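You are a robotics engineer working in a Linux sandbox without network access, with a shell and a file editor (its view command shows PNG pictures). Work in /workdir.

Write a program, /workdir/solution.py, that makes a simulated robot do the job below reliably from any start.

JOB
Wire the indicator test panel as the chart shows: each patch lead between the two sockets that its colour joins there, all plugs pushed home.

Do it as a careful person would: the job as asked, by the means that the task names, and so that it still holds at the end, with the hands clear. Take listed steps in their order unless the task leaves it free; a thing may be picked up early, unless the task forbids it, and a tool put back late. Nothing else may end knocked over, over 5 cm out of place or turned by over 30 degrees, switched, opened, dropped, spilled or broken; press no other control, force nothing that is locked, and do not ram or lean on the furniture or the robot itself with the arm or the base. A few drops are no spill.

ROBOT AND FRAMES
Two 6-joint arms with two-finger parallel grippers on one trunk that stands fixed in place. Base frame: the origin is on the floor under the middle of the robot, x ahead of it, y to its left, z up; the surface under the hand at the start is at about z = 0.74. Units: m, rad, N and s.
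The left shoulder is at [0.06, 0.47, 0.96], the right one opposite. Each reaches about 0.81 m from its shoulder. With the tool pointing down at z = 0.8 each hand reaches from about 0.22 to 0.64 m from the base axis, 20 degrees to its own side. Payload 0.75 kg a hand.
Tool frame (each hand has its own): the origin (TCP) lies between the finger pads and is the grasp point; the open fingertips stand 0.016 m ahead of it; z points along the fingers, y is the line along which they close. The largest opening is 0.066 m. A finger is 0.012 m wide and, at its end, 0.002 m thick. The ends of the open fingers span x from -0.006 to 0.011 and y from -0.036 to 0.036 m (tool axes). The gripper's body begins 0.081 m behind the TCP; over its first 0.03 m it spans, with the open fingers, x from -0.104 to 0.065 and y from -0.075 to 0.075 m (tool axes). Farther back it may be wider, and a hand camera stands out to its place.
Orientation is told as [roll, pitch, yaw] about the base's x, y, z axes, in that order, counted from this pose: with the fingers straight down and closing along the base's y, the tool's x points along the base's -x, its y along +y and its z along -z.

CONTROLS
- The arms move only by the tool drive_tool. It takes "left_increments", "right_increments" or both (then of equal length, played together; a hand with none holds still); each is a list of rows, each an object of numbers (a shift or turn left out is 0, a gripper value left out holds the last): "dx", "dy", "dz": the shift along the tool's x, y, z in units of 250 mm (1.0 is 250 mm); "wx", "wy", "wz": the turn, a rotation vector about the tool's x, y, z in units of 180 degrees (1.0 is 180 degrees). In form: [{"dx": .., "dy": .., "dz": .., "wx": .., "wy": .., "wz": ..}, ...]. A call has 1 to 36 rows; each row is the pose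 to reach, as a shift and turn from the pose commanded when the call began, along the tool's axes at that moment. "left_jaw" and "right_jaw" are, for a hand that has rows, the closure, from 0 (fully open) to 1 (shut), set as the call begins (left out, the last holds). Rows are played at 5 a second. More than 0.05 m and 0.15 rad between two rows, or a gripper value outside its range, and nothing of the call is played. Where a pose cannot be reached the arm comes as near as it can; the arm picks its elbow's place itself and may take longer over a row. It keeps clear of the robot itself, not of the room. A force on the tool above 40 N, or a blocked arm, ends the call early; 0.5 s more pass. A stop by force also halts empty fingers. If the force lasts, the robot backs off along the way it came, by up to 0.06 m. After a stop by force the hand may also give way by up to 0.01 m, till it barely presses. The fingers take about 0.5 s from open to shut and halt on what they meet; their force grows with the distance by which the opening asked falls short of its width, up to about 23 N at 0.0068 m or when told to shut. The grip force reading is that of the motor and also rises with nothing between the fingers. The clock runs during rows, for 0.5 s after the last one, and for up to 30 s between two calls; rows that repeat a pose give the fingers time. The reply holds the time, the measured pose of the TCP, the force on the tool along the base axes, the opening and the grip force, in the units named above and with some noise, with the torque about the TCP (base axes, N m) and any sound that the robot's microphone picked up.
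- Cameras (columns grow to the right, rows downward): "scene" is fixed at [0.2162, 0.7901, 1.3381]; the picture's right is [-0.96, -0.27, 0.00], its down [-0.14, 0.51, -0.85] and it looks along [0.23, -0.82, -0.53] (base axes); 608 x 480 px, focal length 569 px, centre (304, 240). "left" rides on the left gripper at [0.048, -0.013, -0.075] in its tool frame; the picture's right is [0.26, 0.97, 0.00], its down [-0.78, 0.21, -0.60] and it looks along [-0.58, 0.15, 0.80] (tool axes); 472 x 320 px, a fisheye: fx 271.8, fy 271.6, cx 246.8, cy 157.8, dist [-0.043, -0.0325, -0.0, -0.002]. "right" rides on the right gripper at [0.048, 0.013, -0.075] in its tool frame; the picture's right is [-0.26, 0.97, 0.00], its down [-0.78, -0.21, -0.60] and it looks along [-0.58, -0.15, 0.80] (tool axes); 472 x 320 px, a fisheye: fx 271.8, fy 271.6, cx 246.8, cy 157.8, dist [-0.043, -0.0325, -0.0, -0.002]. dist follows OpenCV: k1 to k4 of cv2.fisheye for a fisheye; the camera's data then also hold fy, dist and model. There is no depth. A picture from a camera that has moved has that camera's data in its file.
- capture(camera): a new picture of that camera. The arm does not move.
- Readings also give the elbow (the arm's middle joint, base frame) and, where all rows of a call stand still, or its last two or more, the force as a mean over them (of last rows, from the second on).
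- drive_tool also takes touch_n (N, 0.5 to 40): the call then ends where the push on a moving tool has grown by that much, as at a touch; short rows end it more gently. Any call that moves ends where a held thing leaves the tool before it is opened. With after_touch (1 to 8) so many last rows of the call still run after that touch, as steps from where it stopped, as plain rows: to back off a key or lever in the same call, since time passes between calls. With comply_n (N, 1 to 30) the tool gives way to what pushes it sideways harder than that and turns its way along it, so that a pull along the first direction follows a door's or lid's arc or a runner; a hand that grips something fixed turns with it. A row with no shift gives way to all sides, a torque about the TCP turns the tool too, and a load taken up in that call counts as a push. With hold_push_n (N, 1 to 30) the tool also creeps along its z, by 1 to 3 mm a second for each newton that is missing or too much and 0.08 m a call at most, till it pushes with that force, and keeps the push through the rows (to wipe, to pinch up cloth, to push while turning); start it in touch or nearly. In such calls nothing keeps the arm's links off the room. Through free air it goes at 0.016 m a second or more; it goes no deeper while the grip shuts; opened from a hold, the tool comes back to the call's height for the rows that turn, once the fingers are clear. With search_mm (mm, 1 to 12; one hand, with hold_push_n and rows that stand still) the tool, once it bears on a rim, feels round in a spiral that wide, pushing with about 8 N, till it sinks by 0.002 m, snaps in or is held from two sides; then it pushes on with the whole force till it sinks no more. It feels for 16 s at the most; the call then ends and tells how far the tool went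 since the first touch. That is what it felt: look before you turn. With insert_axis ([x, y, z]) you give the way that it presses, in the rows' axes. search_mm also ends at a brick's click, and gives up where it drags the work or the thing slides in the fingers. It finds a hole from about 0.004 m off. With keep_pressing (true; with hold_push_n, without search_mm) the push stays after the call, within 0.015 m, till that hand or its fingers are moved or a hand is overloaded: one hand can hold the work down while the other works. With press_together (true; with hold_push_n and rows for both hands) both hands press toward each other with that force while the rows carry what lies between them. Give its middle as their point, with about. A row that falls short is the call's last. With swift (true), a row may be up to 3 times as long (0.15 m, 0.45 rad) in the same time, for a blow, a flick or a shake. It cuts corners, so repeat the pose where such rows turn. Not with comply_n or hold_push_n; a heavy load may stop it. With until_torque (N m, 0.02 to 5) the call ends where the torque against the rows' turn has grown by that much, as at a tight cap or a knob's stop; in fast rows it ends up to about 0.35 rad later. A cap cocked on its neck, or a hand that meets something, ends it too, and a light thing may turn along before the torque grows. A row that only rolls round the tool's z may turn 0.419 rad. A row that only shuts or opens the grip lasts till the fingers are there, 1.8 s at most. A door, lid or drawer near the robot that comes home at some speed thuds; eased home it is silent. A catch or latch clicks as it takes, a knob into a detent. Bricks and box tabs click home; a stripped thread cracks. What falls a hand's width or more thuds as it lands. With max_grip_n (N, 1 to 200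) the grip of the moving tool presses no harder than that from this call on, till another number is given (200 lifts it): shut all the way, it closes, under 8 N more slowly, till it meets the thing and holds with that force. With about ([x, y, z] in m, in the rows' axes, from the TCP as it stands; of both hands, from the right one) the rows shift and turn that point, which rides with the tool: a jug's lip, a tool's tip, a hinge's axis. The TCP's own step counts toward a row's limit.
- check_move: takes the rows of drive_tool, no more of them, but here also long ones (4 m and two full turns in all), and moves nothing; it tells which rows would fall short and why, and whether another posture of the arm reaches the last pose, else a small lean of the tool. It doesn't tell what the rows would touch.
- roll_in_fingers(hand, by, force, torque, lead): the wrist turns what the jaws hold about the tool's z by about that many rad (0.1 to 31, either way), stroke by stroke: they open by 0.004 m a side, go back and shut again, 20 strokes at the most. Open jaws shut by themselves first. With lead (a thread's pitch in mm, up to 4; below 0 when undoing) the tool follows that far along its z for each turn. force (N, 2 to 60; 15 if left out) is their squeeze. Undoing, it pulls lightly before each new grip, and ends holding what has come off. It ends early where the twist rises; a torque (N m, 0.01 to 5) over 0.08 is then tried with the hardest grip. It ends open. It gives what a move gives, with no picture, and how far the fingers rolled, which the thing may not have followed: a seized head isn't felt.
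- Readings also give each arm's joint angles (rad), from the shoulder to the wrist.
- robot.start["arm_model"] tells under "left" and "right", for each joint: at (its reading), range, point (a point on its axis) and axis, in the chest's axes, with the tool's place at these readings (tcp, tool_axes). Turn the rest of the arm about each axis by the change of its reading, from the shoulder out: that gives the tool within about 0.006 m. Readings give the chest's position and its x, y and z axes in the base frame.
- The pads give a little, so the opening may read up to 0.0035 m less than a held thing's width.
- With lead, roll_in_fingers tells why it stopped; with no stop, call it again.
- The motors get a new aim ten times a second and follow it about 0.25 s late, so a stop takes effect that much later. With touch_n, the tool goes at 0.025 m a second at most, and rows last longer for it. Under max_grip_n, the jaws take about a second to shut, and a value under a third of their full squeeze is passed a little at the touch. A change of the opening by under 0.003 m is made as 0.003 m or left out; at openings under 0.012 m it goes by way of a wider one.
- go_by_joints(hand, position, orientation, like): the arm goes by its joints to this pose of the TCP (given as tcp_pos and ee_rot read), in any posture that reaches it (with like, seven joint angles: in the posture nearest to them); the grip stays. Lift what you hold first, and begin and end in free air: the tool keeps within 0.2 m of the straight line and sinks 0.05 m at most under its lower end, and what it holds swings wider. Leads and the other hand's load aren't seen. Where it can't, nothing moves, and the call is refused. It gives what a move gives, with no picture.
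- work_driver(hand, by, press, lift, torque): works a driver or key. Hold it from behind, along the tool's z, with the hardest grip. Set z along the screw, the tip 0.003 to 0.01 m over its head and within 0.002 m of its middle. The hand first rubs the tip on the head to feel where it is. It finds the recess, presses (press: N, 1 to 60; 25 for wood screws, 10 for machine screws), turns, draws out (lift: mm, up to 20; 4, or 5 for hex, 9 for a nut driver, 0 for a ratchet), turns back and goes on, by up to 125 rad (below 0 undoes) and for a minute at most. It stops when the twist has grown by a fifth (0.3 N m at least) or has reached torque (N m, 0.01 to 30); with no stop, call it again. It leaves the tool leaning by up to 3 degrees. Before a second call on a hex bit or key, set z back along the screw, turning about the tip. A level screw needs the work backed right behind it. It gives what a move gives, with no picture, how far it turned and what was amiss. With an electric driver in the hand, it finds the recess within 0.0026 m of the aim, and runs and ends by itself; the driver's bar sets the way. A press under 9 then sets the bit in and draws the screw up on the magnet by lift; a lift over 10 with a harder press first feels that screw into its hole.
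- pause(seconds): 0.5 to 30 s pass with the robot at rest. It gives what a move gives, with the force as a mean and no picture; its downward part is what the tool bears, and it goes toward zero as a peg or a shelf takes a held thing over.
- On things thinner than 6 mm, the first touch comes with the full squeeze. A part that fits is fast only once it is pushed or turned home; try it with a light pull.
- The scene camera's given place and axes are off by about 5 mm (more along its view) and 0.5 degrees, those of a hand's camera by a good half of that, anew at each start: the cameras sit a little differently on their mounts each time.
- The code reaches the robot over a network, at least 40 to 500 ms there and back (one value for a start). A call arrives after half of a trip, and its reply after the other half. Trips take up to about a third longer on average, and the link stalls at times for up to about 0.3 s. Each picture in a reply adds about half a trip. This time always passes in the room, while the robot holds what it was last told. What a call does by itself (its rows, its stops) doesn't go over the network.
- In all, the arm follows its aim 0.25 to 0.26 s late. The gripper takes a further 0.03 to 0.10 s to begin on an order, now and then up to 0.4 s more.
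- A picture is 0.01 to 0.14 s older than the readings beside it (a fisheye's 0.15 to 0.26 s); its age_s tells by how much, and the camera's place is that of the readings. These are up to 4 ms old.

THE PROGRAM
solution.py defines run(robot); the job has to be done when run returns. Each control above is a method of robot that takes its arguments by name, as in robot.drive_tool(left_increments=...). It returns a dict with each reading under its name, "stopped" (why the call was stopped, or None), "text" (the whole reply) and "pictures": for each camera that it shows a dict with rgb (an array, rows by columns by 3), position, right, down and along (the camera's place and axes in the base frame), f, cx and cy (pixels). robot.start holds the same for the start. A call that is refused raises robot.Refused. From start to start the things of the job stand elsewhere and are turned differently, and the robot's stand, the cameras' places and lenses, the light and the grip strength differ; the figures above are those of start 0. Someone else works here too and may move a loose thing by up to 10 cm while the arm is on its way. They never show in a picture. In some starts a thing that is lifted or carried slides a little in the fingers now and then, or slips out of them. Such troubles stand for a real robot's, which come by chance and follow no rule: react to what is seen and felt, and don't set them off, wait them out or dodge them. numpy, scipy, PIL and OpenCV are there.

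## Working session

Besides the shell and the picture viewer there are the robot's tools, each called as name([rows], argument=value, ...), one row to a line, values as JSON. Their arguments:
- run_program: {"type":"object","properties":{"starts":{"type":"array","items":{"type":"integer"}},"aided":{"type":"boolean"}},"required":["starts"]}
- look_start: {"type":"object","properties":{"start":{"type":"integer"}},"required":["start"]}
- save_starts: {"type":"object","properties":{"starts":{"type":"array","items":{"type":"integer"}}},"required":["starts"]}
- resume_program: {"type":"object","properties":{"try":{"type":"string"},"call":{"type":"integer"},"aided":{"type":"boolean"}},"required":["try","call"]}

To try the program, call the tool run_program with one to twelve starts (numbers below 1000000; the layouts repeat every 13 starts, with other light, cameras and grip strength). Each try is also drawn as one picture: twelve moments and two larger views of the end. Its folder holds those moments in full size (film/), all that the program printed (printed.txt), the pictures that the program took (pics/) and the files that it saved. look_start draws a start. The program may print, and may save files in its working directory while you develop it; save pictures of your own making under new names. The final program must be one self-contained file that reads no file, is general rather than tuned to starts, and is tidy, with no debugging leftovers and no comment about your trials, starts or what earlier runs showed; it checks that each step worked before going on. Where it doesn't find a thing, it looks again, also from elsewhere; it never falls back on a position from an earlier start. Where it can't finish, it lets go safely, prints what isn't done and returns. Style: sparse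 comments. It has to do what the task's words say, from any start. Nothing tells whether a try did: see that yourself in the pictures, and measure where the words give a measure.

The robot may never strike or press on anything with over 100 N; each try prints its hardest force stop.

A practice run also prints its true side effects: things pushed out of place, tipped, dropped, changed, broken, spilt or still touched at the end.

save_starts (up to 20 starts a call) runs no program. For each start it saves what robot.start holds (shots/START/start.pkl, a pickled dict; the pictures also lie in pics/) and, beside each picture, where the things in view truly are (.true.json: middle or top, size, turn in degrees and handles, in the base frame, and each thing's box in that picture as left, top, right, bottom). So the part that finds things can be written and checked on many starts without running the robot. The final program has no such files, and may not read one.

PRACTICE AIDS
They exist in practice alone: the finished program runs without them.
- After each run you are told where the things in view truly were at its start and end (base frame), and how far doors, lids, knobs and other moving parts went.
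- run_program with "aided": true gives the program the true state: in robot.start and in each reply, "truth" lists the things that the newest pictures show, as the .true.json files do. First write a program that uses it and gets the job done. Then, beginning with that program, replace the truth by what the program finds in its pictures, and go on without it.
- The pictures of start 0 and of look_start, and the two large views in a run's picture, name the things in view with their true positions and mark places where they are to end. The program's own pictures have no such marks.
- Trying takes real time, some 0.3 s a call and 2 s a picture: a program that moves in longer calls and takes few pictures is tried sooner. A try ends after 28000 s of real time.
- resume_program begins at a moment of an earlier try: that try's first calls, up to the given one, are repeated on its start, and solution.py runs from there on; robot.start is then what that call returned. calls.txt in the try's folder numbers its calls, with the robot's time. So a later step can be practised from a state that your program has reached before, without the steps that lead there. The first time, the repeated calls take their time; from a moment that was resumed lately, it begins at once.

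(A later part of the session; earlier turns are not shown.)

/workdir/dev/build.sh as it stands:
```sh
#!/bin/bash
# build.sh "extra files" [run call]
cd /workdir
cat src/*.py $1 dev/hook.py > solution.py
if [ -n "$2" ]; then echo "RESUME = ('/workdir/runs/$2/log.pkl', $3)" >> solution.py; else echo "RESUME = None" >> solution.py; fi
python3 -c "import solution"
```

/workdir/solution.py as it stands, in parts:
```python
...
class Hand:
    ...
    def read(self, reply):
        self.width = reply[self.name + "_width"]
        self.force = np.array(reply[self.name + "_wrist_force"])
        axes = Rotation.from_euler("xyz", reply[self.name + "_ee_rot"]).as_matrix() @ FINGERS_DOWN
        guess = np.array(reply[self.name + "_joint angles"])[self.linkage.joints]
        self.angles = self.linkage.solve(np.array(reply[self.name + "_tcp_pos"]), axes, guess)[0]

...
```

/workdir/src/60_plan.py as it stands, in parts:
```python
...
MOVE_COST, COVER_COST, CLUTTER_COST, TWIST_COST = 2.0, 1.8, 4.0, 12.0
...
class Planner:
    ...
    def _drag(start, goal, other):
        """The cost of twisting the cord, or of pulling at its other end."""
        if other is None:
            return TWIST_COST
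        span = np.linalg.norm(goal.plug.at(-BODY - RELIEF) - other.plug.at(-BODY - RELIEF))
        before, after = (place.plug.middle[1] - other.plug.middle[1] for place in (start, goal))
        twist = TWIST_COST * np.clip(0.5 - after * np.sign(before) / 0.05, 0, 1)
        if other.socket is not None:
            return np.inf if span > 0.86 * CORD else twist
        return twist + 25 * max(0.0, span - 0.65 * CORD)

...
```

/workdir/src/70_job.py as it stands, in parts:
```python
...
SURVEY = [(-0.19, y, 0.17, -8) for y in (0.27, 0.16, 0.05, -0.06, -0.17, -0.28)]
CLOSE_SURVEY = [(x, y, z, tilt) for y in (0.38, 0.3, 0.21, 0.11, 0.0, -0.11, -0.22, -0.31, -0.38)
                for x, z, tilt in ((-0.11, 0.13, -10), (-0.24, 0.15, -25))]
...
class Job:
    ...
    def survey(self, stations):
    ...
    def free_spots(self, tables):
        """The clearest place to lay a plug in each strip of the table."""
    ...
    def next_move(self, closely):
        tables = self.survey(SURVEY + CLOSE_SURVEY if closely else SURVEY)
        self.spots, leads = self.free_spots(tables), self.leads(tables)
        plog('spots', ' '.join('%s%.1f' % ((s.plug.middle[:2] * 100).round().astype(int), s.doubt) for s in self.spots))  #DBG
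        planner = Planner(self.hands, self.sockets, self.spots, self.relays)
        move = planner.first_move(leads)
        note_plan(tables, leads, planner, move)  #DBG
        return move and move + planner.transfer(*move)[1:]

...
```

View /workdir/view/m.png

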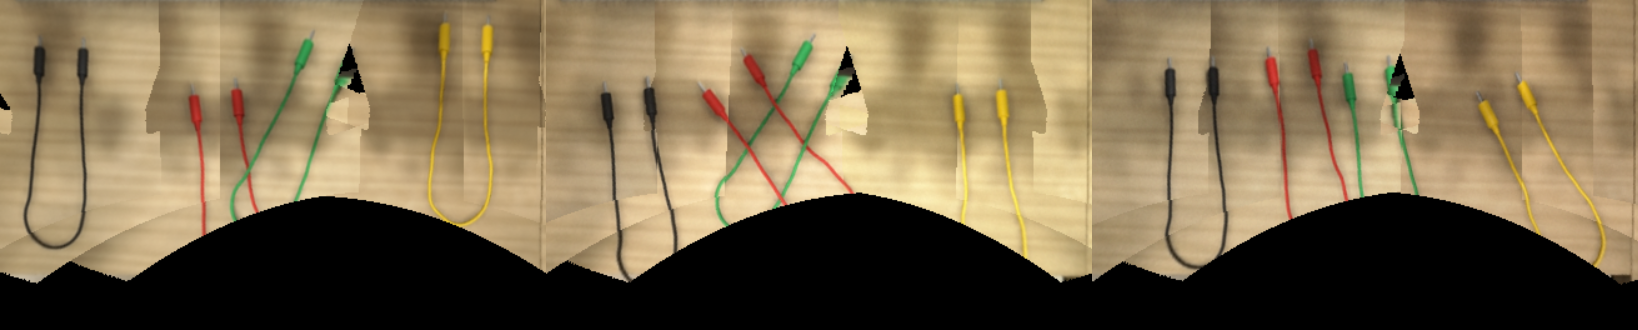

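```bash
cd /workdir; python3 - <<'E'
p='src/60_plan.py'; s=open(p).read()
s=s.replace("twist = TWIST_COST * np.clip(0.5 - after * np.sign(before) / 0.05, 0, 1)","twist = TWIST_COST * np.clip((0.04 - after * np.sign(before)) / 0.06, 0, 1) ** 2")
open(p,'w').write(s)
p='src/70_job.py'; s=open(p).read()
s=s.replace("""        tables = self.survey(SURVEY + CLOSE_SURVEY if closely else SURVEY)
        self.spots, leads = self.free_spots(tables), self.leads(tables)
""","""        tables = self.survey(SURVEY)
        leads = self.leads(tables)
        if closely or any(len(ends) < 2 for ends in leads.values()):
            tables += self.survey(CLOSE_SURVEY)
            leads = self.leads(tables)
        self.spots = self.free_spots(tables)
""")
open(p,'w').write(s)
E
dev/build.sh ""; python3 -m pyflakes solution.py 2>/dev/null | head
```

```text
(no output)
```

run_program(starts=[26,27,28,29,30,31,32,33,34,35,36,37], aided=true)

```text
start 26: the program ran to its end; ended at 1959 s after 1141 calls; force stops 6, the hardest at 40 N; side effects: none; picture: runs/013_start26/film.png
truly, at the start (base frame, m): red patch lead middle [0.305, 0.163, 0.742]; red banana plug middle [0.459, 0.145, 0.746], turned 83.0 degrees; red banana plug middle [0.39, 0.081, 0.746], turned 70.0 degrees; yellow patch lead middle [0.342, -0.025, 0.742]; yellow banana plug middle [0.471, -0.062, 0.746], turned 62.0 degrees; yellow banana plug middle [0.449, -0.108, 0.746], turned 61.0 degrees; black patch lead middle [0.277, 0.287, 0.742]; black banana plug middle [0.411, 0.298, 0.746], turned 84.0 degrees; black banana plug middle [0.406, 0.247, 0.746], turned 84.0 degrees; green patch lead middle [0.313, 0.061, 0.744]; green banana plug middle [0.463, 0.04, 0.746], turned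 77.0 degrees; green banana plug middle [0.411, 0.007, 0.747], turned 84.0 degrees
truly, at the end (base frame, m): red patch lead middle [0.43, 0.237, 0.759]; red banana plug middle [0.54, 0.357, 0.78], turned 91.0 degrees; red banana plug middle [0.539, 0.212, 0.78], turned 90.0 degrees; yellow patch lead middle [0.448, 0.129, 0.767]; yellow banana plug middle [0.54, 0.288, 0.78], turned 91.0 degrees; yellow banana plug middle [0.54, 0.067, 0.78], turned 90.0 degrees; black patch lead middle [0.46, 0.073, 0.767]; black banana plug middle [0.539, 0.144, 0.78], turned 90.0 degrees; black banana plug middle [0.506, -0.041, 0.755], turned -26.0 degrees; green patch lead middle [0.414, -0.053, 0.758]; green banana plug middle [0.537, -0.001, 0.78], turned 90.0 degrees; green banana plug middle [0.539, -0.146, 0.78], turned 90.0 degrees
truly, parts that move: door lever turns from 0 (shut) to 40 (open) degrees: -0 at the start, -0 to -0 on the way, -0 at the end
Trying again: the right arm stopped: stopped in row 3 (right hand): the held thing left the tool; the commanded pose is now the measured one.
Trying again: the left arm stopped: stopped in row 20 (left hand): the force on the tool passed its limit at 40 N (the readings are from after the stop); the commanded pose is now the measured one.
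Trying again: the black plug isn't where it was seen.
Trying again: the right arm stopped: stopped in row 9 (right hand): the arm was blocked; the commanded pose is now the measured one.
Trying again: the right arm stopped: stopped in row 3 (right hand): the force on the tool passed its limit at 40 N (the readings are from after the stop); the commanded pose is now the measured one.
Trying again: the right arm stopped: stopped in row 12 (right hand): the force on the tool passed its limit at 40 N (the readings are from after the stop); the commanded pose is now the measured one.
Trying again: the right arm stopped: stopped in row 17 (right hand): the force on the tool passed its limit at 40 N (the readings are from after the stop); the commanded pose is now the measured one.
Trying again: the left arm stopped: stopped in row 20 (left hand): the force on the tool passed its limit at 40 N (the readings are from after the stop); the commanded pose is now the measured one.
Trying again: the right arm stopped: stopped in row 15 (right hand): the force on the tool passed its limit at 40 N (the readings are from after the stop); the commanded pose is now the measured one.
Trying again: the black plug isn't where it was seen.
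Trying again: the black plug isn't where it was seen.
Trying again: the black plug isn't where it was seen.
Trying again: the black plug isn't where it was seen.

start 27: the program ran to its end; ended at 1519 s after 891 calls; force stops 2, the hardest at 40 N; side effects: none; picture: runs/013_start27/film.png
truly, at the start (base frame, m): red patch lead middle [0.313, 0.061, 0.742]; red banana plug middle [0.438, 0.111, 0.746], turned 101.0 degrees; red banana plug middle [0.447, 0.06, 0.746], turned 101.0 degrees; yellow patch lead middle [0.296, -0.15, 0.743]; yellow banana plug middle [0.41, -0.08, 0.746], turned 109.0 degrees; yellow banana plug middle [0.429, -0.128, 0.746], turned 111.0 degrees; black patch lead middle [0.372, 0.348, 0.742]; black banana plug middle [0.5, 0.305, 0.746], turned 60.0 degrees; black banana plug middle [0.474, 0.26, 0.746], turned 60.0 degrees; green patch lead middle [0.362, -0.095, 0.742]; green banana plug middle [0.479, -0.028, 0.746], turned 109.0 degrees; green banana plug middle [0.496, -0.077, 0.746], turned 109.0 degrees
truly, at the end (base frame, m): red patch lead middle [0.411, 0.235, 0.758]; red banana plug middle [0.539, 0.306, 0.78], turned 90.0 degrees; red banana plug middle [0.539, 0.162, 0.78], turned 90.0 degrees; yellow patch lead middle [0.431, 0.094, 0.761]; yellow banana plug middle [0.54, 0.238, 0.78], turned 91.0 degrees; yellow banana plug middle [0.539, 0.016, 0.78], turned 90.0 degrees; black patch lead middle [0.434, 0.014, 0.761]; black banana plug middle [0.54, 0.093, 0.78], turned 90.0 degrees; black banana plug middle [0.54, -0.128, 0.78], turned 89.0 degrees; green patch lead middle [0.424, -0.086, 0.758]; green banana plug middle [0.54, -0.051, 0.78], turned 90.0 degrees; green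 banana plug middle [0.54, -0.196, 0.78], turned 90.0 degrees
Trying again: the right arm stopped: stopped in row 10 (right hand): the force on the tool passed its limit at 40 N (the readings are from after the stop); the commanded pose is now the measured one.
Trying again: the right arm stopped: stopped in row 11 (right hand): the force on the tool passed its limit at 40 N (the readings are from after the stop); the commanded pose is now the measured one.

start 28: the program ran to its end; ended at 1369 s after 893 calls; force stops 3, the hardest at 40 N; side effects: none; picture: runs/013_start28/film.png
truly, at the start (base frame, m): red patch lead middle [0.292, 0.134, 0.742]; red banana plug middle [0.42, 0.177, 0.746], turned 97.0 degrees; red banana plug middle [0.426, 0.125, 0.746], turned 96.0 degrees; yellow patch lead middle [0.371, -0.143, 0.742]; yellow banana plug middle [0.504, -0.122, 0.746], turned 88.0 degrees; yellow banana plug middle [0.502, -0.174, 0.746], turned 88.0 degrees; black patch lead middle [0.344, 0.343, 0.742]; black banana plug middle [0.477, 0.363, 0.746], turned 88.0 degrees; black banana plug middle [0.475, 0.311, 0.746], turned 88.0 degrees; green patch lead middle [0.354, 0.073, 0.744]; green banana plug middle [0.486, 0.045, 0.746], turned 68.0 degrees; green banana plug middle [0.466, -0.003, 0.746], turned 67.0 degrees
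truly, at the end (base frame, m): red patch lead middle [0.461, 0.219, 0.763]; red banana plug middle [0.54, 0.356, 0.78], turned 91.0 degrees; red banana plug middle [0.54, 0.212, 0.78], turned 90.0 degrees; yellow patch lead middle [0.418, 0.177, 0.759]; yellow banana plug middle [0.539, 0.289, 0.78], turned 90.0 degrees; yellow banana plug middle [0.54, 0.067, 0.78], turned 90.0 degrees; black patch lead middle [0.478, -0.024, 0.774]; black banana plug middle [0.54, 0.144, 0.78], turned 90.0 degrees; black banana plug middle [0.54, -0.078, 0.78], turned 90.0 degrees; green patch lead middle [0.412, -0.077, 0.757]; green banana plug middle [0.539, -0.001, 0.78], turned 91.0 degrees; green banana plug middle [0.539, -0.146, 0.78], turned 90.0 degrees
Trying again: the left arm stopped: stopped in row 15 (left hand): the force on the tool passed its limit at 40 N (the readings are from after the stop); the commanded pose is now the measured one.
Trying again: the left arm stopped: stopped in row 3 (left hand): the held thing left the tool; the commanded pose is now the measured one.
Trying again: the left arm stopped: stopped in row 7 (left hand): the force on the tool passed its limit at 40 N (the readings are from after the stop); the commanded pose is now the measured one.
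Trying again: the right arm stopped: stopped in row 1 (right hand): the held thing left the tool; the commanded pose is now the measured one.
Trying again: the left arm stopped: stopped in row 7 (left hand): the force on the tool passed its limit at 40 N (the readings are from after the stop); the commanded pose is now the measured one.

start 29: the program ran to its end; ended at 1118 s after 793 calls; force stops 0; side effects: none; picture: runs/013_start29/film.png
truly, at the start (base frame, m): red patch lead middle [0.306, 0.088, 0.742]; red banana plug middle [0.44, 0.1, 0.746], turned 84.0 degrees; red banana plug middle [0.435, 0.048, 0.746], turned 84.0 degrees; yellow patch lead middle [0.327, -0.151, 0.742]; yellow banana plug middle [0.461, -0.146, 0.746], turned 81.0 degrees; yellow banana plug middle [0.453, -0.197, 0.746], turned 81.0 degrees; black patch lead middle [0.343, 0.247, 0.742]; black banana plug middle [0.473, 0.285, 0.746], turned 95.0 degrees; black banana plug middle [0.477, 0.233, 0.746], turned 95.0 degrees; green patch lead middle [0.372, -0.047, 0.742]; green banana plug middle [0.506, -0.037, 0.746], turned 83.0 degrees; green banana plug middle [0.5, -0.089, 0.746], turned 83.0 degrees
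truly, at the end (base frame, m): red patch lead middle [0.412, 0.237, 0.758]; red banana plug middle [0.54, 0.306, 0.78], turned 90.0 degrees; red banana plug middle [0.54, 0.162, 0.78], turned 90.0 degrees; yellow patch lead middle [0.419, 0.127, 0.76]; yellow banana plug middle [0.54, 0.238, 0.78], turned 91.0 degrees; yellow banana plug middle [0.54, 0.017, 0.78], turned 90.0 degrees; black patch lead middle [0.422, -0.037, 0.76]; black banana plug middle [0.54, 0.093, 0.78], turned 90.0 degrees; black banana plug middle [0.54, -0.129, 0.78], turned 90.0 degrees; green patch lead middle [0.421, -0.094, 0.756]; green banana plug middle [0.54, -0.051, 0.78], turned 90.0 degrees; green banana plug middle [0.54, -0.196, 0.78], turned 90.0 degrees
truly, parts that move: door lever turns from 0 (shut) to 40 (open) degrees: -0 at the start, -0 to -0 on the way, -0 at the end
Trying again: the black plug isn't where it was seen.

start 30: the program ran to its end; ended at 2111 s after 1428 calls; force stops 13, the hardest at 47 N; side effects: none; picture: runs/013_start30/film.png
truly, at the start (base frame, m): red patch lead middle [0.317, 0.243, 0.742]; red banana plug middle [0.448, 0.212, 0.746], turned 64.0 degrees; red banana plug middle [0.427, 0.165, 0.746], turned 64.0 degrees; yellow patch lead middle [0.314, -0.017, 0.742]; yellow banana plug middle [0.448, -0.032, 0.746], turned 72.0 degrees; yellow banana plug middle [0.432, -0.082, 0.746], turned 72.0 degrees; black patch lead middle [0.309, 0.346, 0.742]; black banana plug middle [0.45, 0.336, 0.746], turned 83.0 degrees; black banana plug middle [0.423, 0.291, 0.746], turned 76.0 degrees; green patch lead middle [0.312, 0.095, 0.742]; green banana plug middle [0.447, 0.091, 0.746], turned 78.0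 degrees; green banana plug middle [0.436, 0.041, 0.746], turned 78.0 degrees
truly, at the end (base frame, m): red patch lead middle [0.411, 0.286, 0.758]; red banana plug middle [0.54, 0.356, 0.78], turned 90.0 degrees; red banana plug middle [0.538, 0.211, 0.779], turned 90.0 degrees; yellow patch lead middle [0.473, 0.17, 0.78]; yellow banana plug middle [0.537, 0.288, 0.78], turned 91.0 degrees; yellow banana plug middle [0.54, 0.067, 0.78], turned 90.0 degrees; black patch lead middle [0.519, 0.2, 0.766]; black banana plug middle [0.54, 0.144, 0.78], turned 89.0 degrees; black banana plug middle [0.483, 0.064, 0.748], turned -5.0 degrees; green patch lead middle [0.466, 0.003, 0.77]; green banana plug middle [0.54, -0.001, 0.78], turned 90.0 degrees; green banana plug middle [0.539, -0.146, 0.78], turned 90.0 degrees
imit at 47 N (the readings are from after the stop); the commanded pose is now the measured one.
Trying again: the left arm stopped: stopped in row 3 (left hand): the force on the tool passed its limit at 40 N (the readings are from after the stop); the commanded pose is now the measured one.
Trying again: the left arm stopped: stopped in row 3 (left hand): the force on the tool passed its limit at 40 N (the readings are from after the stop); the commanded pose is now the measured one.
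Trying again: the left arm stopped: stopped in row 12 (left hand): the held thing left the tool; the commanded pose is now the measured one.
Trying again: the left arm stopped: stopped in row 3 (left hand): the arm was blocked; the commanded pose is now the measured one.
Trying again: the left arm stopped: stopped in row 5 (left hand): the force on the tool passed its limit at 40 N (the readings are from after the stop); the commanded pose is now the measured one.
Trying again: the left arm stopped: stopped in row 5 (left hand): the force on the tool passed its limit at 40 N (the readings are from after the stop); the commanded pose is now the measured one.
Trying again: the black plug isn't where it was seen.
Trying again: the black plug isn't where it was seen.
Trying again: the left arm stopped: stopped in row 15 (left hand): the force on the tool passed its limit at 40 N (the readings are from after the stop); the commanded pose is now the measured one.
Trying again: the left arm stopped: stopped in row 8 (left hand): the force on the tool passed its limit at 40 N (the readings are from after the stop); the commanded pose is now the measured one.
Trying again: the black plug isn't where it was seen.
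Trying again: the left arm stopped: stopped in row 9 (left hand): the force on the tool passed its limit at 40 N (the readings are from after the stop); the commanded pose is now the measured one.
Trying again: the left arm stopped: stopped in row 12 (left hand): the force on the tool passed its limit at 40 N (the readings are from after the stop); the commanded pose is now the measured one.
Trying again: the black plug isn't where it was seen.
Trying again: the left arm stopped: stopped in row 5 (left hand): the force on the tool passed its limit at 40 N (the readings are from after the stop); the commanded pose is now the measured one.
Trying again: the left arm stopped: stopped in row 3 (left hand): the held thing left the tool; the commanded pose is now the measured one.

start 31: the program ran to its end; ended at 1432 s after 987 calls; force stops 1, the hardest at 40 N; side effects: none; picture: runs/013_start31/film.png
truly, at the start (base frame, m): red patch lead middle [0.357, -0.034, 0.742]; red banana plug middle [0.485, 0.008, 0.746], turned 97.0 degrees; red banana plug middle [0.491, -0.044, 0.746], turned 97.0 degrees; yellow patch lead middle [0.367, -0.324, 0.742]; yellow banana plug middle [0.482, -0.253, 0.746], turned 110.0 degrees; yellow banana plug middle [0.5, -0.302, 0.746], turned 110.0 degrees; black patch lead middle [0.368, 0.125, 0.742]; black banana plug middle [0.501, 0.151, 0.746], turned 90.0 degrees; black banana plug middle [0.501, 0.099, 0.746], turned 90.0 degrees; green patch lead middle [0.348, -0.142, 0.742]; green banana plug middle [0.483, -0.146, 0.746], turned 77.0 degrees; green banana plug middle [0.471, -0.196, 0.746], turned 77.0 degrees
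truly, at the end (base frame, m): red patch lead middle [0.464, 0.067, 0.765]; red banana plug middle [0.54, 0.206, 0.78], turned 91.0 degrees; red banana plug middle [0.54, 0.061, 0.78], turned 90.0 degrees; yellow patch lead middle [0.4, -0.099, 0.759]; yellow banana plug middle [0.511, -0.09, 0.753], turned 79.0 degrees; yellow banana plug middle [0.539, -0.084, 0.78], turned 90.0 degrees; black patch lead middle [0.496, -0.18, 0.77]; black banana plug middle [0.54, -0.007, 0.78], turned 91.0 degrees; black banana plug middle [0.539, -0.228, 0.78], turned 90.0 degrees; green patch lead middle [0.412, -0.22, 0.757]; green banana plug middle [0.54, -0.152, 0.78], turned 90.0 degrees; green banana plug middle [0.539, -0.296, 0.78], turned 89.0 degrees
Trying again: the left arm stopped: stopped in row 3 (left hand): the held thing left the tool; the commanded pose is now the measured one.
Trying again: the yellow plug isn't where it was seen.
Trying again: the yellow plug doesn't sit well in the fingers.
Trying again: the yellow plug isn't where it was seen.
Trying again: the yellow plug isn't where it was seen.
Trying again: the yellow plug isn't where it was seen.
Trying again: the yellow plug isn't where it was seen.
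Trying again: the yellow plug isn't where it was seen.
Trying again: the yellow plug isn't where it was seen.
Trying again: the yellow plug isn't where it was seen.
Trying again: the right arm stopped: stopped in row 1 (right hand): the force on the tool passed its limit at 40 N (the readings are from after the stop); the commanded pose is now the measured one.
Trying again: the right arm stopped: stopped in row 2 (right hand): the held thing left the tool; the commanded pose is now the measured one.

start 32: the program ran to its end; ended at 1380 s after 949 calls; force stops 5, the hardest at 40 N; side effects: none; picture: runs/013_start32/film.png
truly, at the start (base frame, m): red patch lead middle [0.342, 0.098, 0.743]; red banana plug middle [0.467, 0.158, 0.746], turned 104.0 degrees; red banana plug middle [0.472, 0.105, 0.746], turned 106.0 degrees; yellow patch lead middle [0.298, -0.153, 0.742]; yellow banana plug middle [0.419, -0.093, 0.746], turned 105.0 degrees; yellow banana plug middle [0.432, -0.143, 0.746], turned 105.0 degrees; black patch lead middle [0.343, 0.327, 0.742]; black banana plug middle [0.477, 0.31, 0.746], turned 72.0 degrees; black banana plug middle [0.461, 0.261, 0.746], turned 72.0 degrees; green patch lead middle [0.354, 0.014, 0.743]; green banana plug middle [0.485, 0.026, 0.746], turned 84.0 degrees; green banana plug middle [0.486, -0.026, 0.746], turned 84.0 degrees
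truly, at the end (base frame, m): red patch lead middle [0.478, 0.157, 0.765]; red banana plug middle [0.54, 0.306, 0.78], turned 91.0 degrees; red banana plug middle [0.54, 0.161, 0.78], turned 91.0 degrees; yellow patch lead middle [0.431, 0.093, 0.763]; yellow banana plug middle [0.54, 0.238, 0.78], turned 90.0 degrees; yellow banana plug middle [0.54, 0.016, 0.78], turned 90.0 degrees; black patch lead middle [0.43, 0.014, 0.758]; black banana plug middle [0.54, 0.094, 0.78], turned 90.0 degrees; black banana plug middle [0.54, -0.128, 0.78], turned 89.0 degrees; green patch lead middle [0.487, -0.048, 0.763]; green banana plug middle [0.539, -0.051, 0.78], turned 89.0 degrees; green banana plug middle [0.54, -0.196, 0.78], turned 89.0 degrees
Trying again: the left arm stopped: stopped in row 3 (left hand): the held thing left the tool; the commanded pose is now the measured one.
Trying again: the right arm stopped: stopped in row 3 (right hand): the held thing left the tool; the commanded pose is now the measured one.
Trying again: the left arm stopped: stopped in row 20 (left hand): the force on the tool passed its limit at 40 N (the readings are from after the stop); the commanded pose is now the measured one.
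Trying again: the right arm stopped: stopped in row 4 (right hand): the force on the tool passed its limit at 40 N (the readings are from after the stop); the commanded pose is now the measured one.
Trying again: the left arm stopped: stopped in row 14 (left hand): the force on the tool passed its limit at 40 N (the readings are from after the stop); the commanded pose is now the measured one.
Trying again: the left arm stopped: stopped in row 2 (left hand): the held thing left the tool; the commanded pose is now the measured one.
Trying again: the left arm stopped: stopped in row 4 (left hand): the held thing left the tool; the commanded pose is now the measured one.
Trying again: the left arm stopped: stopped in row 20 (left hand): the force on the tool passed its limit at 40 N (the readings are from after the stop); the commanded pose is now the measured one.
Trying again: the right arm stopped: stopped in row 5 (right hand): the force on the tool passed its limit at 40 N (the readings are from after the stop); the commanded pose is now the measured one.

start 33: the program ran to its end; ended at 1224 s after 891 calls; force stops 4, the hardest at 40 N; side effects: none; picture: runs/013_start33/film.png
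truly, at the start (base frame, m): red patch lead middle [0.341, 0.058, 0.744]; red banana plug middle [0.427, 0.161, 0.747], turned 127.0 degrees; red banana plug middle [0.467, 0.112, 0.747], turned 121.0 degrees; yellow patch lead middle [0.292, -0.174, 0.742]; yellow banana plug middle [0.421, -0.135, 0.746], turned 96.0 degrees; yellow banana plug middle [0.426, -0.187, 0.746], turned 96.0 degrees; black patch lead middle [0.295, 0.246, 0.742]; black banana plug middle [0.423, 0.287, 0.746], turned 97.0 degrees; black banana plug middle [0.429, 0.236, 0.746], turned 97.0 degrees; green patch lead middle [0.355, 0.094, 0.743]; green banana plug middle [0.484, 0.052, 0.746], turned 61.0 degrees; green banana plug middle [0.458, 0.006, 0.747], turned 61.0 degrees
truly, at the end (base frame, m): red patch lead middle [0.452, 0.171, 0.764]; red banana plug middle [0.539, 0.306, 0.78], turned 90.0 degrees; red banana plug middle [0.54, 0.161, 0.78], turned 90.0 degrees; yellow patch lead middle [0.454, 0.074, 0.772]; yellow banana plug middle [0.54, 0.238, 0.78], turned 90.0 degrees; yellow banana plug middle [0.54, 0.016, 0.78], turned 90.0 degrees; black patch lead middle [0.452, -0.022, 0.77]; black banana plug middle [0.54, 0.093, 0.78], turned 90.0 degrees; black banana plug middle [0.54, -0.129, 0.78], turned 90.0 degrees; green patch lead middle [0.44, -0.072, 0.77]; green banana plug middle [0.54, -0.051, 0.78], turned 90.0 degrees
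Trying again: the left arm stopped: stopped in row 2 (left hand): the force on the tool passed its limit at 40 N (the readings are from after the stop); the commanded pose is now the measured one.
While laying a plug aside, the left arm stopped: stopped in row 3 (left hand): the force on the tool passed its limit at 40 N (the readings are from after the stop); the commanded pose is now the measured one.
Trying again: the right arm stopped: stopped in row 16 (right hand): the force on the tool passed its limit at 40 N (the readings are from after the stop); the commanded pose is now the measured one.
Trying again: the left arm stopped: stopped in row 6 (left hand): the force on the tool passed its limit at 40 N (the readings are from after the stop); the commanded pose is now the measured one.

start 34: the program ran to its end; ended at 1387 s after 959 calls; force stops 3, the hardest at 40 N; side effects: none; picture: runs/013_start34/film.png
truly, at the start (base frame, m): red patch lead middle [0.296, 0.143, 0.743]; red banana plug middle [0.432, 0.145, 0.746], turned 83.0 degrees; red banana plug middle [0.42, 0.104, 0.746], turned 85.0 degrees; yellow patch lead middle [0.347, -0.15, 0.742]; yellow banana plug middle [0.479, -0.179, 0.746], turned 67.0 degrees; yellow banana plug middle [0.458, -0.226, 0.746], turned 67.0 degrees; black patch lead middle [0.286, 0.201, 0.744]; black banana plug middle [0.412, 0.247, 0.746], turned 100.0 degrees; black banana plug middle [0.421, 0.198, 0.746], turned 95.0 degrees; green patch lead middle [0.336, 0.06, 0.743]; green banana plug middle [0.465, 0.021, 0.746], turned 61.0 degrees; green banana plug middle [0.441, -0.026, 0.746], turned 62.0 degrees
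truly, at the end (base frame, m): red patch lead middle [0.422, 0.222, 0.77]; red banana plug middle [0.54, 0.306, 0.78], turned 90.0 degrees; red banana plug middle [0.54, 0.161, 0.78], turned 90.0 degrees; yellow patch lead middle [0.438, 0.085, 0.759]; yellow banana plug middle [0.536, 0.238, 0.78], turned 90.0 degrees; yellow banana plug middle [0.54, 0.016, 0.78], turned 90.0 degrees; black patch lead middle [0.504, 0.167, 0.784]; black banana plug middle [0.539, 0.094, 0.78], turned 90.0 degrees; black banana plug middle [0.476, 0.036, 0.771], turned 165.0 degrees; green patch lead middle [0.42, -0.096, 0.757]; green banana plug middle [0.54, -0.052, 0.78], turned 90.0 degrees; green banana plug middle [0.539, -0.196, 0.78], turned 90.0 degrees
Trying again: the fingers didn't close on the green plug alone.
Trying again: the fingers didn't close on the green plug alone.
Trying again: the fingers didn't close on the green plug alone.
Trying again: the green plug isn't where it was seen.
Trying again: the left arm stopped: stopped in row 20 (left hand): the force on the tool passed its limit at 40 N (the readings are from after the stop); the commanded pose is now the measured one.
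Trying again: the left arm stopped: stopped in row 15 (left hand): the force on the tool passed its limit at 40 N (the readings are from after the stop); the commanded pose is now the measured one.
Trying again: the left arm stopped: stopped in row 19 (left hand): the force on the tool passed its limit at 40 N (the readings are from after the stop); the commanded pose is now the measured one.
Trying again: the black plug isn't where it was seen.
Trying again: the black plug isn't where it was seen.
Trying again: the black plug isn't where it was seen.
Trying again: the black plug isn't where it was seen.
Trying again: the black plug isn't where it was seen.
Trying again: the black plug isn't where it was seen.

start 35: the program ran to its end; ended at 1667 s after 1127 calls; force stops 6, the hardest at 56 N; side effects: none; picture: runs/013_start35/film.png
truly, at the start (base frame, m): red patch lead middle [0.273, -0.026, 0.743]; red banana plug middle [0.412, 0.028, 0.746], turned 108.0 degrees; red banana plug middle [0.393, -0.039, 0.746], turned 100.0 degrees; yellow patch lead middle [0.302, -0.225, 0.742]; yellow banana plug middle [0.427, -0.274, 0.746], turned 57.0 degrees; yellow banana plug middle [0.399, -0.318, 0.746], turned 57.0 degrees; black patch lead middle [0.276, 0.108, 0.742]; black banana plug middle [0.403, 0.154, 0.746], turned 99.0 degrees; black banana plug middle [0.411, 0.102, 0.746], turned 99.0 degrees; green patch lead middle [0.315, -0.115, 0.742]; green banana plug middle [0.449, -0.134, 0.746], turned 71.0 degrees; green banana plug middle [0.432, -0.183, 0.746], turned 71.0 degrees
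truly, at the end (base frame, m): red patch lead middle [0.375, 0.094, 0.759]; red banana plug middle [0.489, 0.206, 0.78], turned 90.0 degrees; red banana plug middle [0.489, 0.061, 0.78], turned 90.0 degrees; yellow patch lead middle [0.385, -0.009, 0.759]; yellow banana plug middle [0.49, 0.138, 0.78], turned 90.0 degrees; yellow banana plug middle [0.49, -0.084, 0.78], turned 90.0 degrees; black patch lead middle [0.378, -0.094, 0.758]; black banana plug middle [0.489, -0.006, 0.78], turned 89.0 degrees; black banana plug middle [0.49, -0.228, 0.78], turned 90.0 degrees; green patch lead middle [0.388, -0.174, 0.758]; green banana plug middle [0.49, -0.151, 0.78], turned 90.0 degrees; green banana plug middle [0.489, -0.296, 0.78], turned 89.0 degrees
Trying again: the right arm stopped: stopped in row 10 (right hand): the force on the tool passed its limit at 40 N (the readings are from after the stop); the commanded pose is now the measured one.
Trying again: the right arm stopped: stopped in row 5 (right hand): the force on the tool passed its limit at 40 N (the readings are from after the stop); the commanded pose is now the measured one.
Trying again: the right arm stopped: stopped in row 12 (right hand): the force on the tool passed its limit at 40 N (the readings are from after the stop); the commanded pose is now the measured one.
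Trying again: the right arm stopped: stopped in row 16 (right hand): the force on the tool passed its limit at 40 N (the readings are from after the stop); the commanded pose is now the measured one.
Trying again: the black plug isn't where it was seen.
Trying again: the fingers didn't close on the black plug alone.
Trying again: the right arm stopped: stopped in row 8 (right hand): the force on the tool passed its limit at 56 N (the readings are from after the stop); the commanded pose is now the measured one.
Trying again: the black plug isn't where it was seen.
While withdrawing, a place is out of the right arm's reach.
While withdrawing, a place is out of the right arm's reach.
Trying again: the black plug isn't where it was seen.
CRASH 04, rest=2, width=hand.OPENING)
    ~~~~~~~~~^^^^^^^^^^^^^^^^^^^^^^^^^^^^^^^^^^^^^^^^^^^^^^^^^^^^^^^^^^^^^^^^^^^^^^^^^^^^^^^^^^^^^^^^^^^
  File "solution.py", line 839, in move
    self.drive(commands + commands[-1:] * rest, width)
    ~~~~~~~~~~^^^^^^^^^^^^^^^^^^^^^^^^^^^^^^^^^^^^^^^^
  File "solution.py", line 780, in drive
    raise Mishap(f"the {self.name} arm stopped: {reply['stopped']}")
<run_path>.Mishap: the right arm stopped: stopped in row 4 (right hand): the force on the tool passed its limit at 40 N (the readings are from after the stop); the commanded pose is now the measured one

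start 36: the program ran to its end; ended at 1479 s after 1055 calls; force stops 3, the hardest at 40 N; side effects: none; picture: runs/013_start36/film.png
truly, at the start (base frame, m): red patch lead middle [0.331, 0.047, 0.745]; red banana plug middle [0.446, 0.132, 0.746], turned 117.0 degrees; red banana plug middle [0.451, 0.082, 0.747], turned 122.0 degrees; yellow patch lead middle [0.297, -0.076, 0.742]; yellow banana plug middle [0.428, -0.106, 0.746], turned 66.0 degrees; yellow banana plug middle [0.407, -0.153, 0.746], turned 66.0 degrees; black patch lead middle [0.282, 0.299, 0.742]; black banana plug middle [0.412, 0.264, 0.746], turned 64.0 degrees; black banana plug middle [0.389, 0.217, 0.746], turned 64.0 degrees; green patch lead middle [0.369, 0.05, 0.742]; green banana plug middle [0.497, 0.011, 0.746], turned 64.0 degrees; green banana plug middle [0.475, -0.036, 0.746], turned 62.0 degrees
truly, at the end (base frame, m): red patch lead middle [0.421, 0.198, 0.764]; red banana plug middle [0.539, 0.307, 0.78], turned 90.0 degrees; red banana plug middle [0.54, 0.162, 0.78], turned 90.0 degrees; yellow patch lead middle [0.422, 0.115, 0.765]; yellow banana plug middle [0.539, 0.239, 0.78], turned 90.0 degrees; yellow banana plug middle [0.539, 0.017, 0.78], turned 90.0 degrees; black patch lead middle [0.424, -0.004, 0.761]; black banana plug middle [0.54, 0.094, 0.78], turned 91.0 degrees; black banana plug middle [0.539, -0.128, 0.78], turned 90.0 degrees; green patch lead middle [0.42, -0.096, 0.771]; green banana plug middle [0.539, -0.051, 0.78], turned 90.0 degrees; green banana plug middle [0.539, -0.196, 0.78], turned 90.0 degrees
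Trying again: the right arm stopped: stopped in row 1 (right hand): the held thing left the tool; the commanded pose is now the measured one.
Trying again: the left arm stopped: stopped in row 10 (left hand): the force on the tool passed its limit at 40 N (the readings are from after the stop); the commanded pose is now the measured one.
Trying again: the fingers didn't close on the red plug alone.
Trying again: the left arm stopped: stopped in row 3 (left hand): the held thing left the tool; the commanded pose is now the measured one.
Trying again: the left arm stopped: stopped in row 4 (left hand): the force on the tool passed its limit at 40 N (the readings are from after the stop); the commanded pose is now the measured one.
Trying again: the right arm stopped: stopped in row 2 (right hand): the held thing left the tool; the commanded pose is now the measured one.
Trying again: the left arm stopped: stopped in row 3 (left hand): the force on the tool passed its limit at 40 N (the readings are from after the stop); the commanded pose is now the measured one.

start 37: the program ran to its end; ended at 28 s after 21 calls; force stops 0; side effects: none; picture: runs/013_start37/film.png
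truly, at the start (base frame, m): red patch lead middle [0.339, 0.097, 0.742]; red banana plug middle [0.464, 0.145, 0.746], turned 100.0 degrees; red banana plug middle [0.473, 0.094, 0.746], turned 100.0 degrees; yellow patch lead middle [0.307, -0.196, 0.742]; yellow banana plug middle [0.414, -0.113, 0.746], turned 116.0 degrees; yellow banana plug middle [0.437, -0.16, 0.746], turned 116.0 degrees; black patch lead middle [0.32, 0.237, 0.742]; black banana plug middle [0.451, 0.267, 0.746], turned 92.0 degrees; black banana plug middle [0.453, 0.215, 0.746], turned 92.0 degrees; green patch lead middle [0.319, 0.006, 0.742]; green banana plug middle [0.445, 0.052, 0.746], turned 99.0 degrees; green banana plug middle [0.454, 0.001, 0.746], turned 99.0 degrees
truly, at the end (base frame, m): red patch lead middle [0.339, 0.097, 0.742]; red banana plug middle [0.464, 0.145, 0.746], turned 100.0 degrees; red banana plug middle [0.473, 0.094, 0.746], turned 100.0 degrees; yellow patch lead middle [0.307, -0.196, 0.742]; yellow banana plug middle [0.414, -0.113, 0.746], turned 116.0 degrees; yellow banana plug middle [0.437, -0.16, 0.746], turned 116.0 degrees; black patch lead middle [0.32, 0.237, 0.742]; black banana plug middle [0.451, 0.267, 0.746], turned 92.0 degrees; black banana plug middle [0.453, 0.215, 0.746], turned 92.0 degrees; green patch lead middle [0.319, 0.006, 0.742]; green banana plug middle [0.445, 0.052, 0.746], turned 99.0 degrees; green banana plug middle [0.454, 0.001, 0.746], turned 99.0 degrees
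CRASH Traceback (most recent call last):
  File "solution.py", line 1504, in run
    _run(REC)
    ~~~~^^^^^
  File "solution.py", line 1435, in run
    Job(robot).run()
    ~~~~~~~~~~~~~~^^
  File "solution.py", line 1418, in run
    self.sockets = [Place(Plug(colour, socket_place(n), X), n) for n, colour in enumerate(read_chart(scene))]
                                                                                ~~~~~~~~~^^^^^^^^^^^^^^^^^^^
TypeError: 'NoneType' object is not iterable
```

```bash
cd /workdir; for s in 26 27 28 29 30 31 32 33 34 35 36; do echo -n "$s "; grep -E "END" runs/013_start$s/dbg.txt | cut -c1-150; echo; done | grep -v '^$'; grep -E "MOVE|MISHAP" runs/013_start26/dbg.txt | cut -c1-130
```

```text
26 [1127] END [5, 6] {0: np.float64(-0.4), 1: np.float64(0.3), 2: np.float64(0.0), 3: np.float64(0.7), 4: np.float64(0.4), 5: np.float64(3.3), 7: np.floa
27 [877] END [] {0: np.float64(0.3), 1: np.float64(0.1), 2: np.float64(0.6), 3: np.float64(0.6), 4: np.float64(1.0), 5: np.float64(-0.1), 6: np.float64(0
28 [879] END [] {0: np.float64(-0.5), 1: np.float64(0.7), 2: np.float64(-0.2), 3: np.float64(0.4), 4: np.float64(-0.1), 5: np.float64(0.2), 6: np.float64
29 [779] END [] {0: np.float64(0.2), 1: np.float64(-0.3), 2: np.float64(0.1), 3: np.float64(0.4), 4: np.float64(0.0), 5: np.float64(-0.1), 6: np.float64(
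30 [1414] END [1, 2, 6] {0: np.float64(-0.4), 1: np.float64(2.9), 2: np.float64(2.9), 3: np.float64(0.6), 4: np.float64(0.1), 5: np.float64(-0.2), 7: np.
31 [973] END [1, 3] {0: np.float64(0.2), 2: np.float64(0.3), 4: np.float64(0.0), 5: np.float64(-0.6), 6: np.float64(0.2), 7: np.float64(-0.5)}
32 [935] END [] {0: np.float64(-0.1), 1: np.float64(0.2), 2: np.float64(0.3), 3: np.float64(0.9), 4: np.float64(0.1), 5: np.float64(0.9), 6: np.float64(0
33 [877] END [] {0: np.float64(0.8), 1: np.float64(-0.4), 2: np.float64(0.0), 3: np.float64(0.8), 4: np.float64(0.1), 5: np.float64(-0.2), 6: np.float64(
34 [945] END [1, 6] {0: np.float64(0.4), 1: np.float64(4.0), 2: np.float64(0.1), 3: np.float64(0.7), 4: np.float64(0.1), 5: np.float64(-0.1), 7: np.float
35 
36 [1041] END [] {0: np.float64(0.7), 1: np.float64(0.5), 2: np.float64(0.3), 3: np.float64(0.9), 4: np.float64(0.5), 5: np.float64(0.6), 6: np.float64(0
[35] MOVE right green [-142.8  -97.9] > 7 [ -14.5 -251.5] tilt/lean [20.  0.  0.] 0.013 False
[89] MISHAP the right arm stopped: stopped in row 3 (right hand): the held thing left the tool; the commanded pose is now the meas
[128] MOVE left black [-148.8  141.9] > None [-190.  -65.] tilt/lean [15. -0. -0.] 0.013 False
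[162] MOVE left red [-94.9  40.1] > None [-160.  140.] tilt/lean [15. -0. -0.] 0.013 False
[196] MOVE left red [-163.2  -22.9] > 2 [-14.5 106.5] tilt/lean [20. -0. -0.] 0.013 False
[267] MOVE left black [-187.1  -62.4] > None [-145. -125.] tilt/lean [20. -0. -0.] 0.013 False
[301] MOVE left black [-146.  -123.9] > None [-100. -100.] tilt/lean [20. -0. -0.] 0.013 False
[335] MOVE left red [-122.6  186. ] > 0 [-14.5 251.5] tilt/lean [15. -0. -0.] 0.009 False
[401] MOVE left black [-148.   188.3] > 3 [-14.5  38.5] tilt/lean [20. -0. -0.] 0.013 False
[457] MISHAP the left arm stopped: stopped in row 20 (left hand): the force on the tool passed its limit at 40 N (the readings are
[481] MOVE right black [-108.2 -112.6] > 6 [ -14.5 -183.5] tilt/lean [20.  8.  0.] 0.013 False
[569] MOVE right black [ -11.6 -182. ] > 6 [ -14.5 -183.5] tilt/lean [20.  0.  0.] 0.017 False
[571] MISHAP the black plug isn't where it was seen
[594] MOVE right yellow [ -46.3 -169.7] > None [-160. -130.] tilt/lean [20.  0.  0.] 0.013 False
[611] MISHAP the right arm stopped: stopped in row 9 (right hand): the arm was blocked; the commanded pose is now the measured one
[633] MOVE left yellow [-168.9 -162.9] > None [-160.  -10.] tilt/lean [20. -8. -0.] 0.013 False
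[667] MOVE right yellow [ -57.6 -216.2] > 4 [-14.5 -38.5] tilt/lean [25.  0. 30.] 0.021 False
[721] MISHAP the right arm stopped: stopped in row 3 (right hand): the force on the tool passed its limit at 40 N (the readings ar
[762] MOVE right green [-210.1  -83.4] > 5 [ -14.5 -106.5] tilt/lean [20.  0. 20.] 0.017 False
[820] MISHAP the right arm stopped: stopped in row 12 (right hand): the force on the tool passed its limit at 40 N (the readings a
[862] MOVE left yellow [-131.2   10.8] > 1 [-14.5 183.5] tilt/lean [15. -0. -0.] 0.013 False
[927] MISHAP the left arm stopped: stopped in row 20 (left hand): the force on the tool passed its limit at 40 N (the readings are
[1049] MOVE right black [ -36.5 -144.1] > None [-160. -245.] tilt/lean [20.  0.  0.] 0.013 True
[1055] MISHAP the black plug isn't where it was seen
[1071] MOVE right black [ -36.3 -143.9] > None [-160. -240.] tilt/lean [20.  0.  0.] 0.017 True
[1079] MISHAP the black plug isn't where it was seen
[1095] MOVE right black [ -36.4 -144.2] > None [-160. -240.] tilt/lean [20.  0.  0.] 0.009 True
[1101] MISHAP the black plug isn't where it was seen
[1117] MOVE right black [ -36.8 -144.3] > None [-160. -245.] tilt/lean [20.  0.  0.] 0.021 True
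[1125] MISHAP the black plug isn't where it was seen
```

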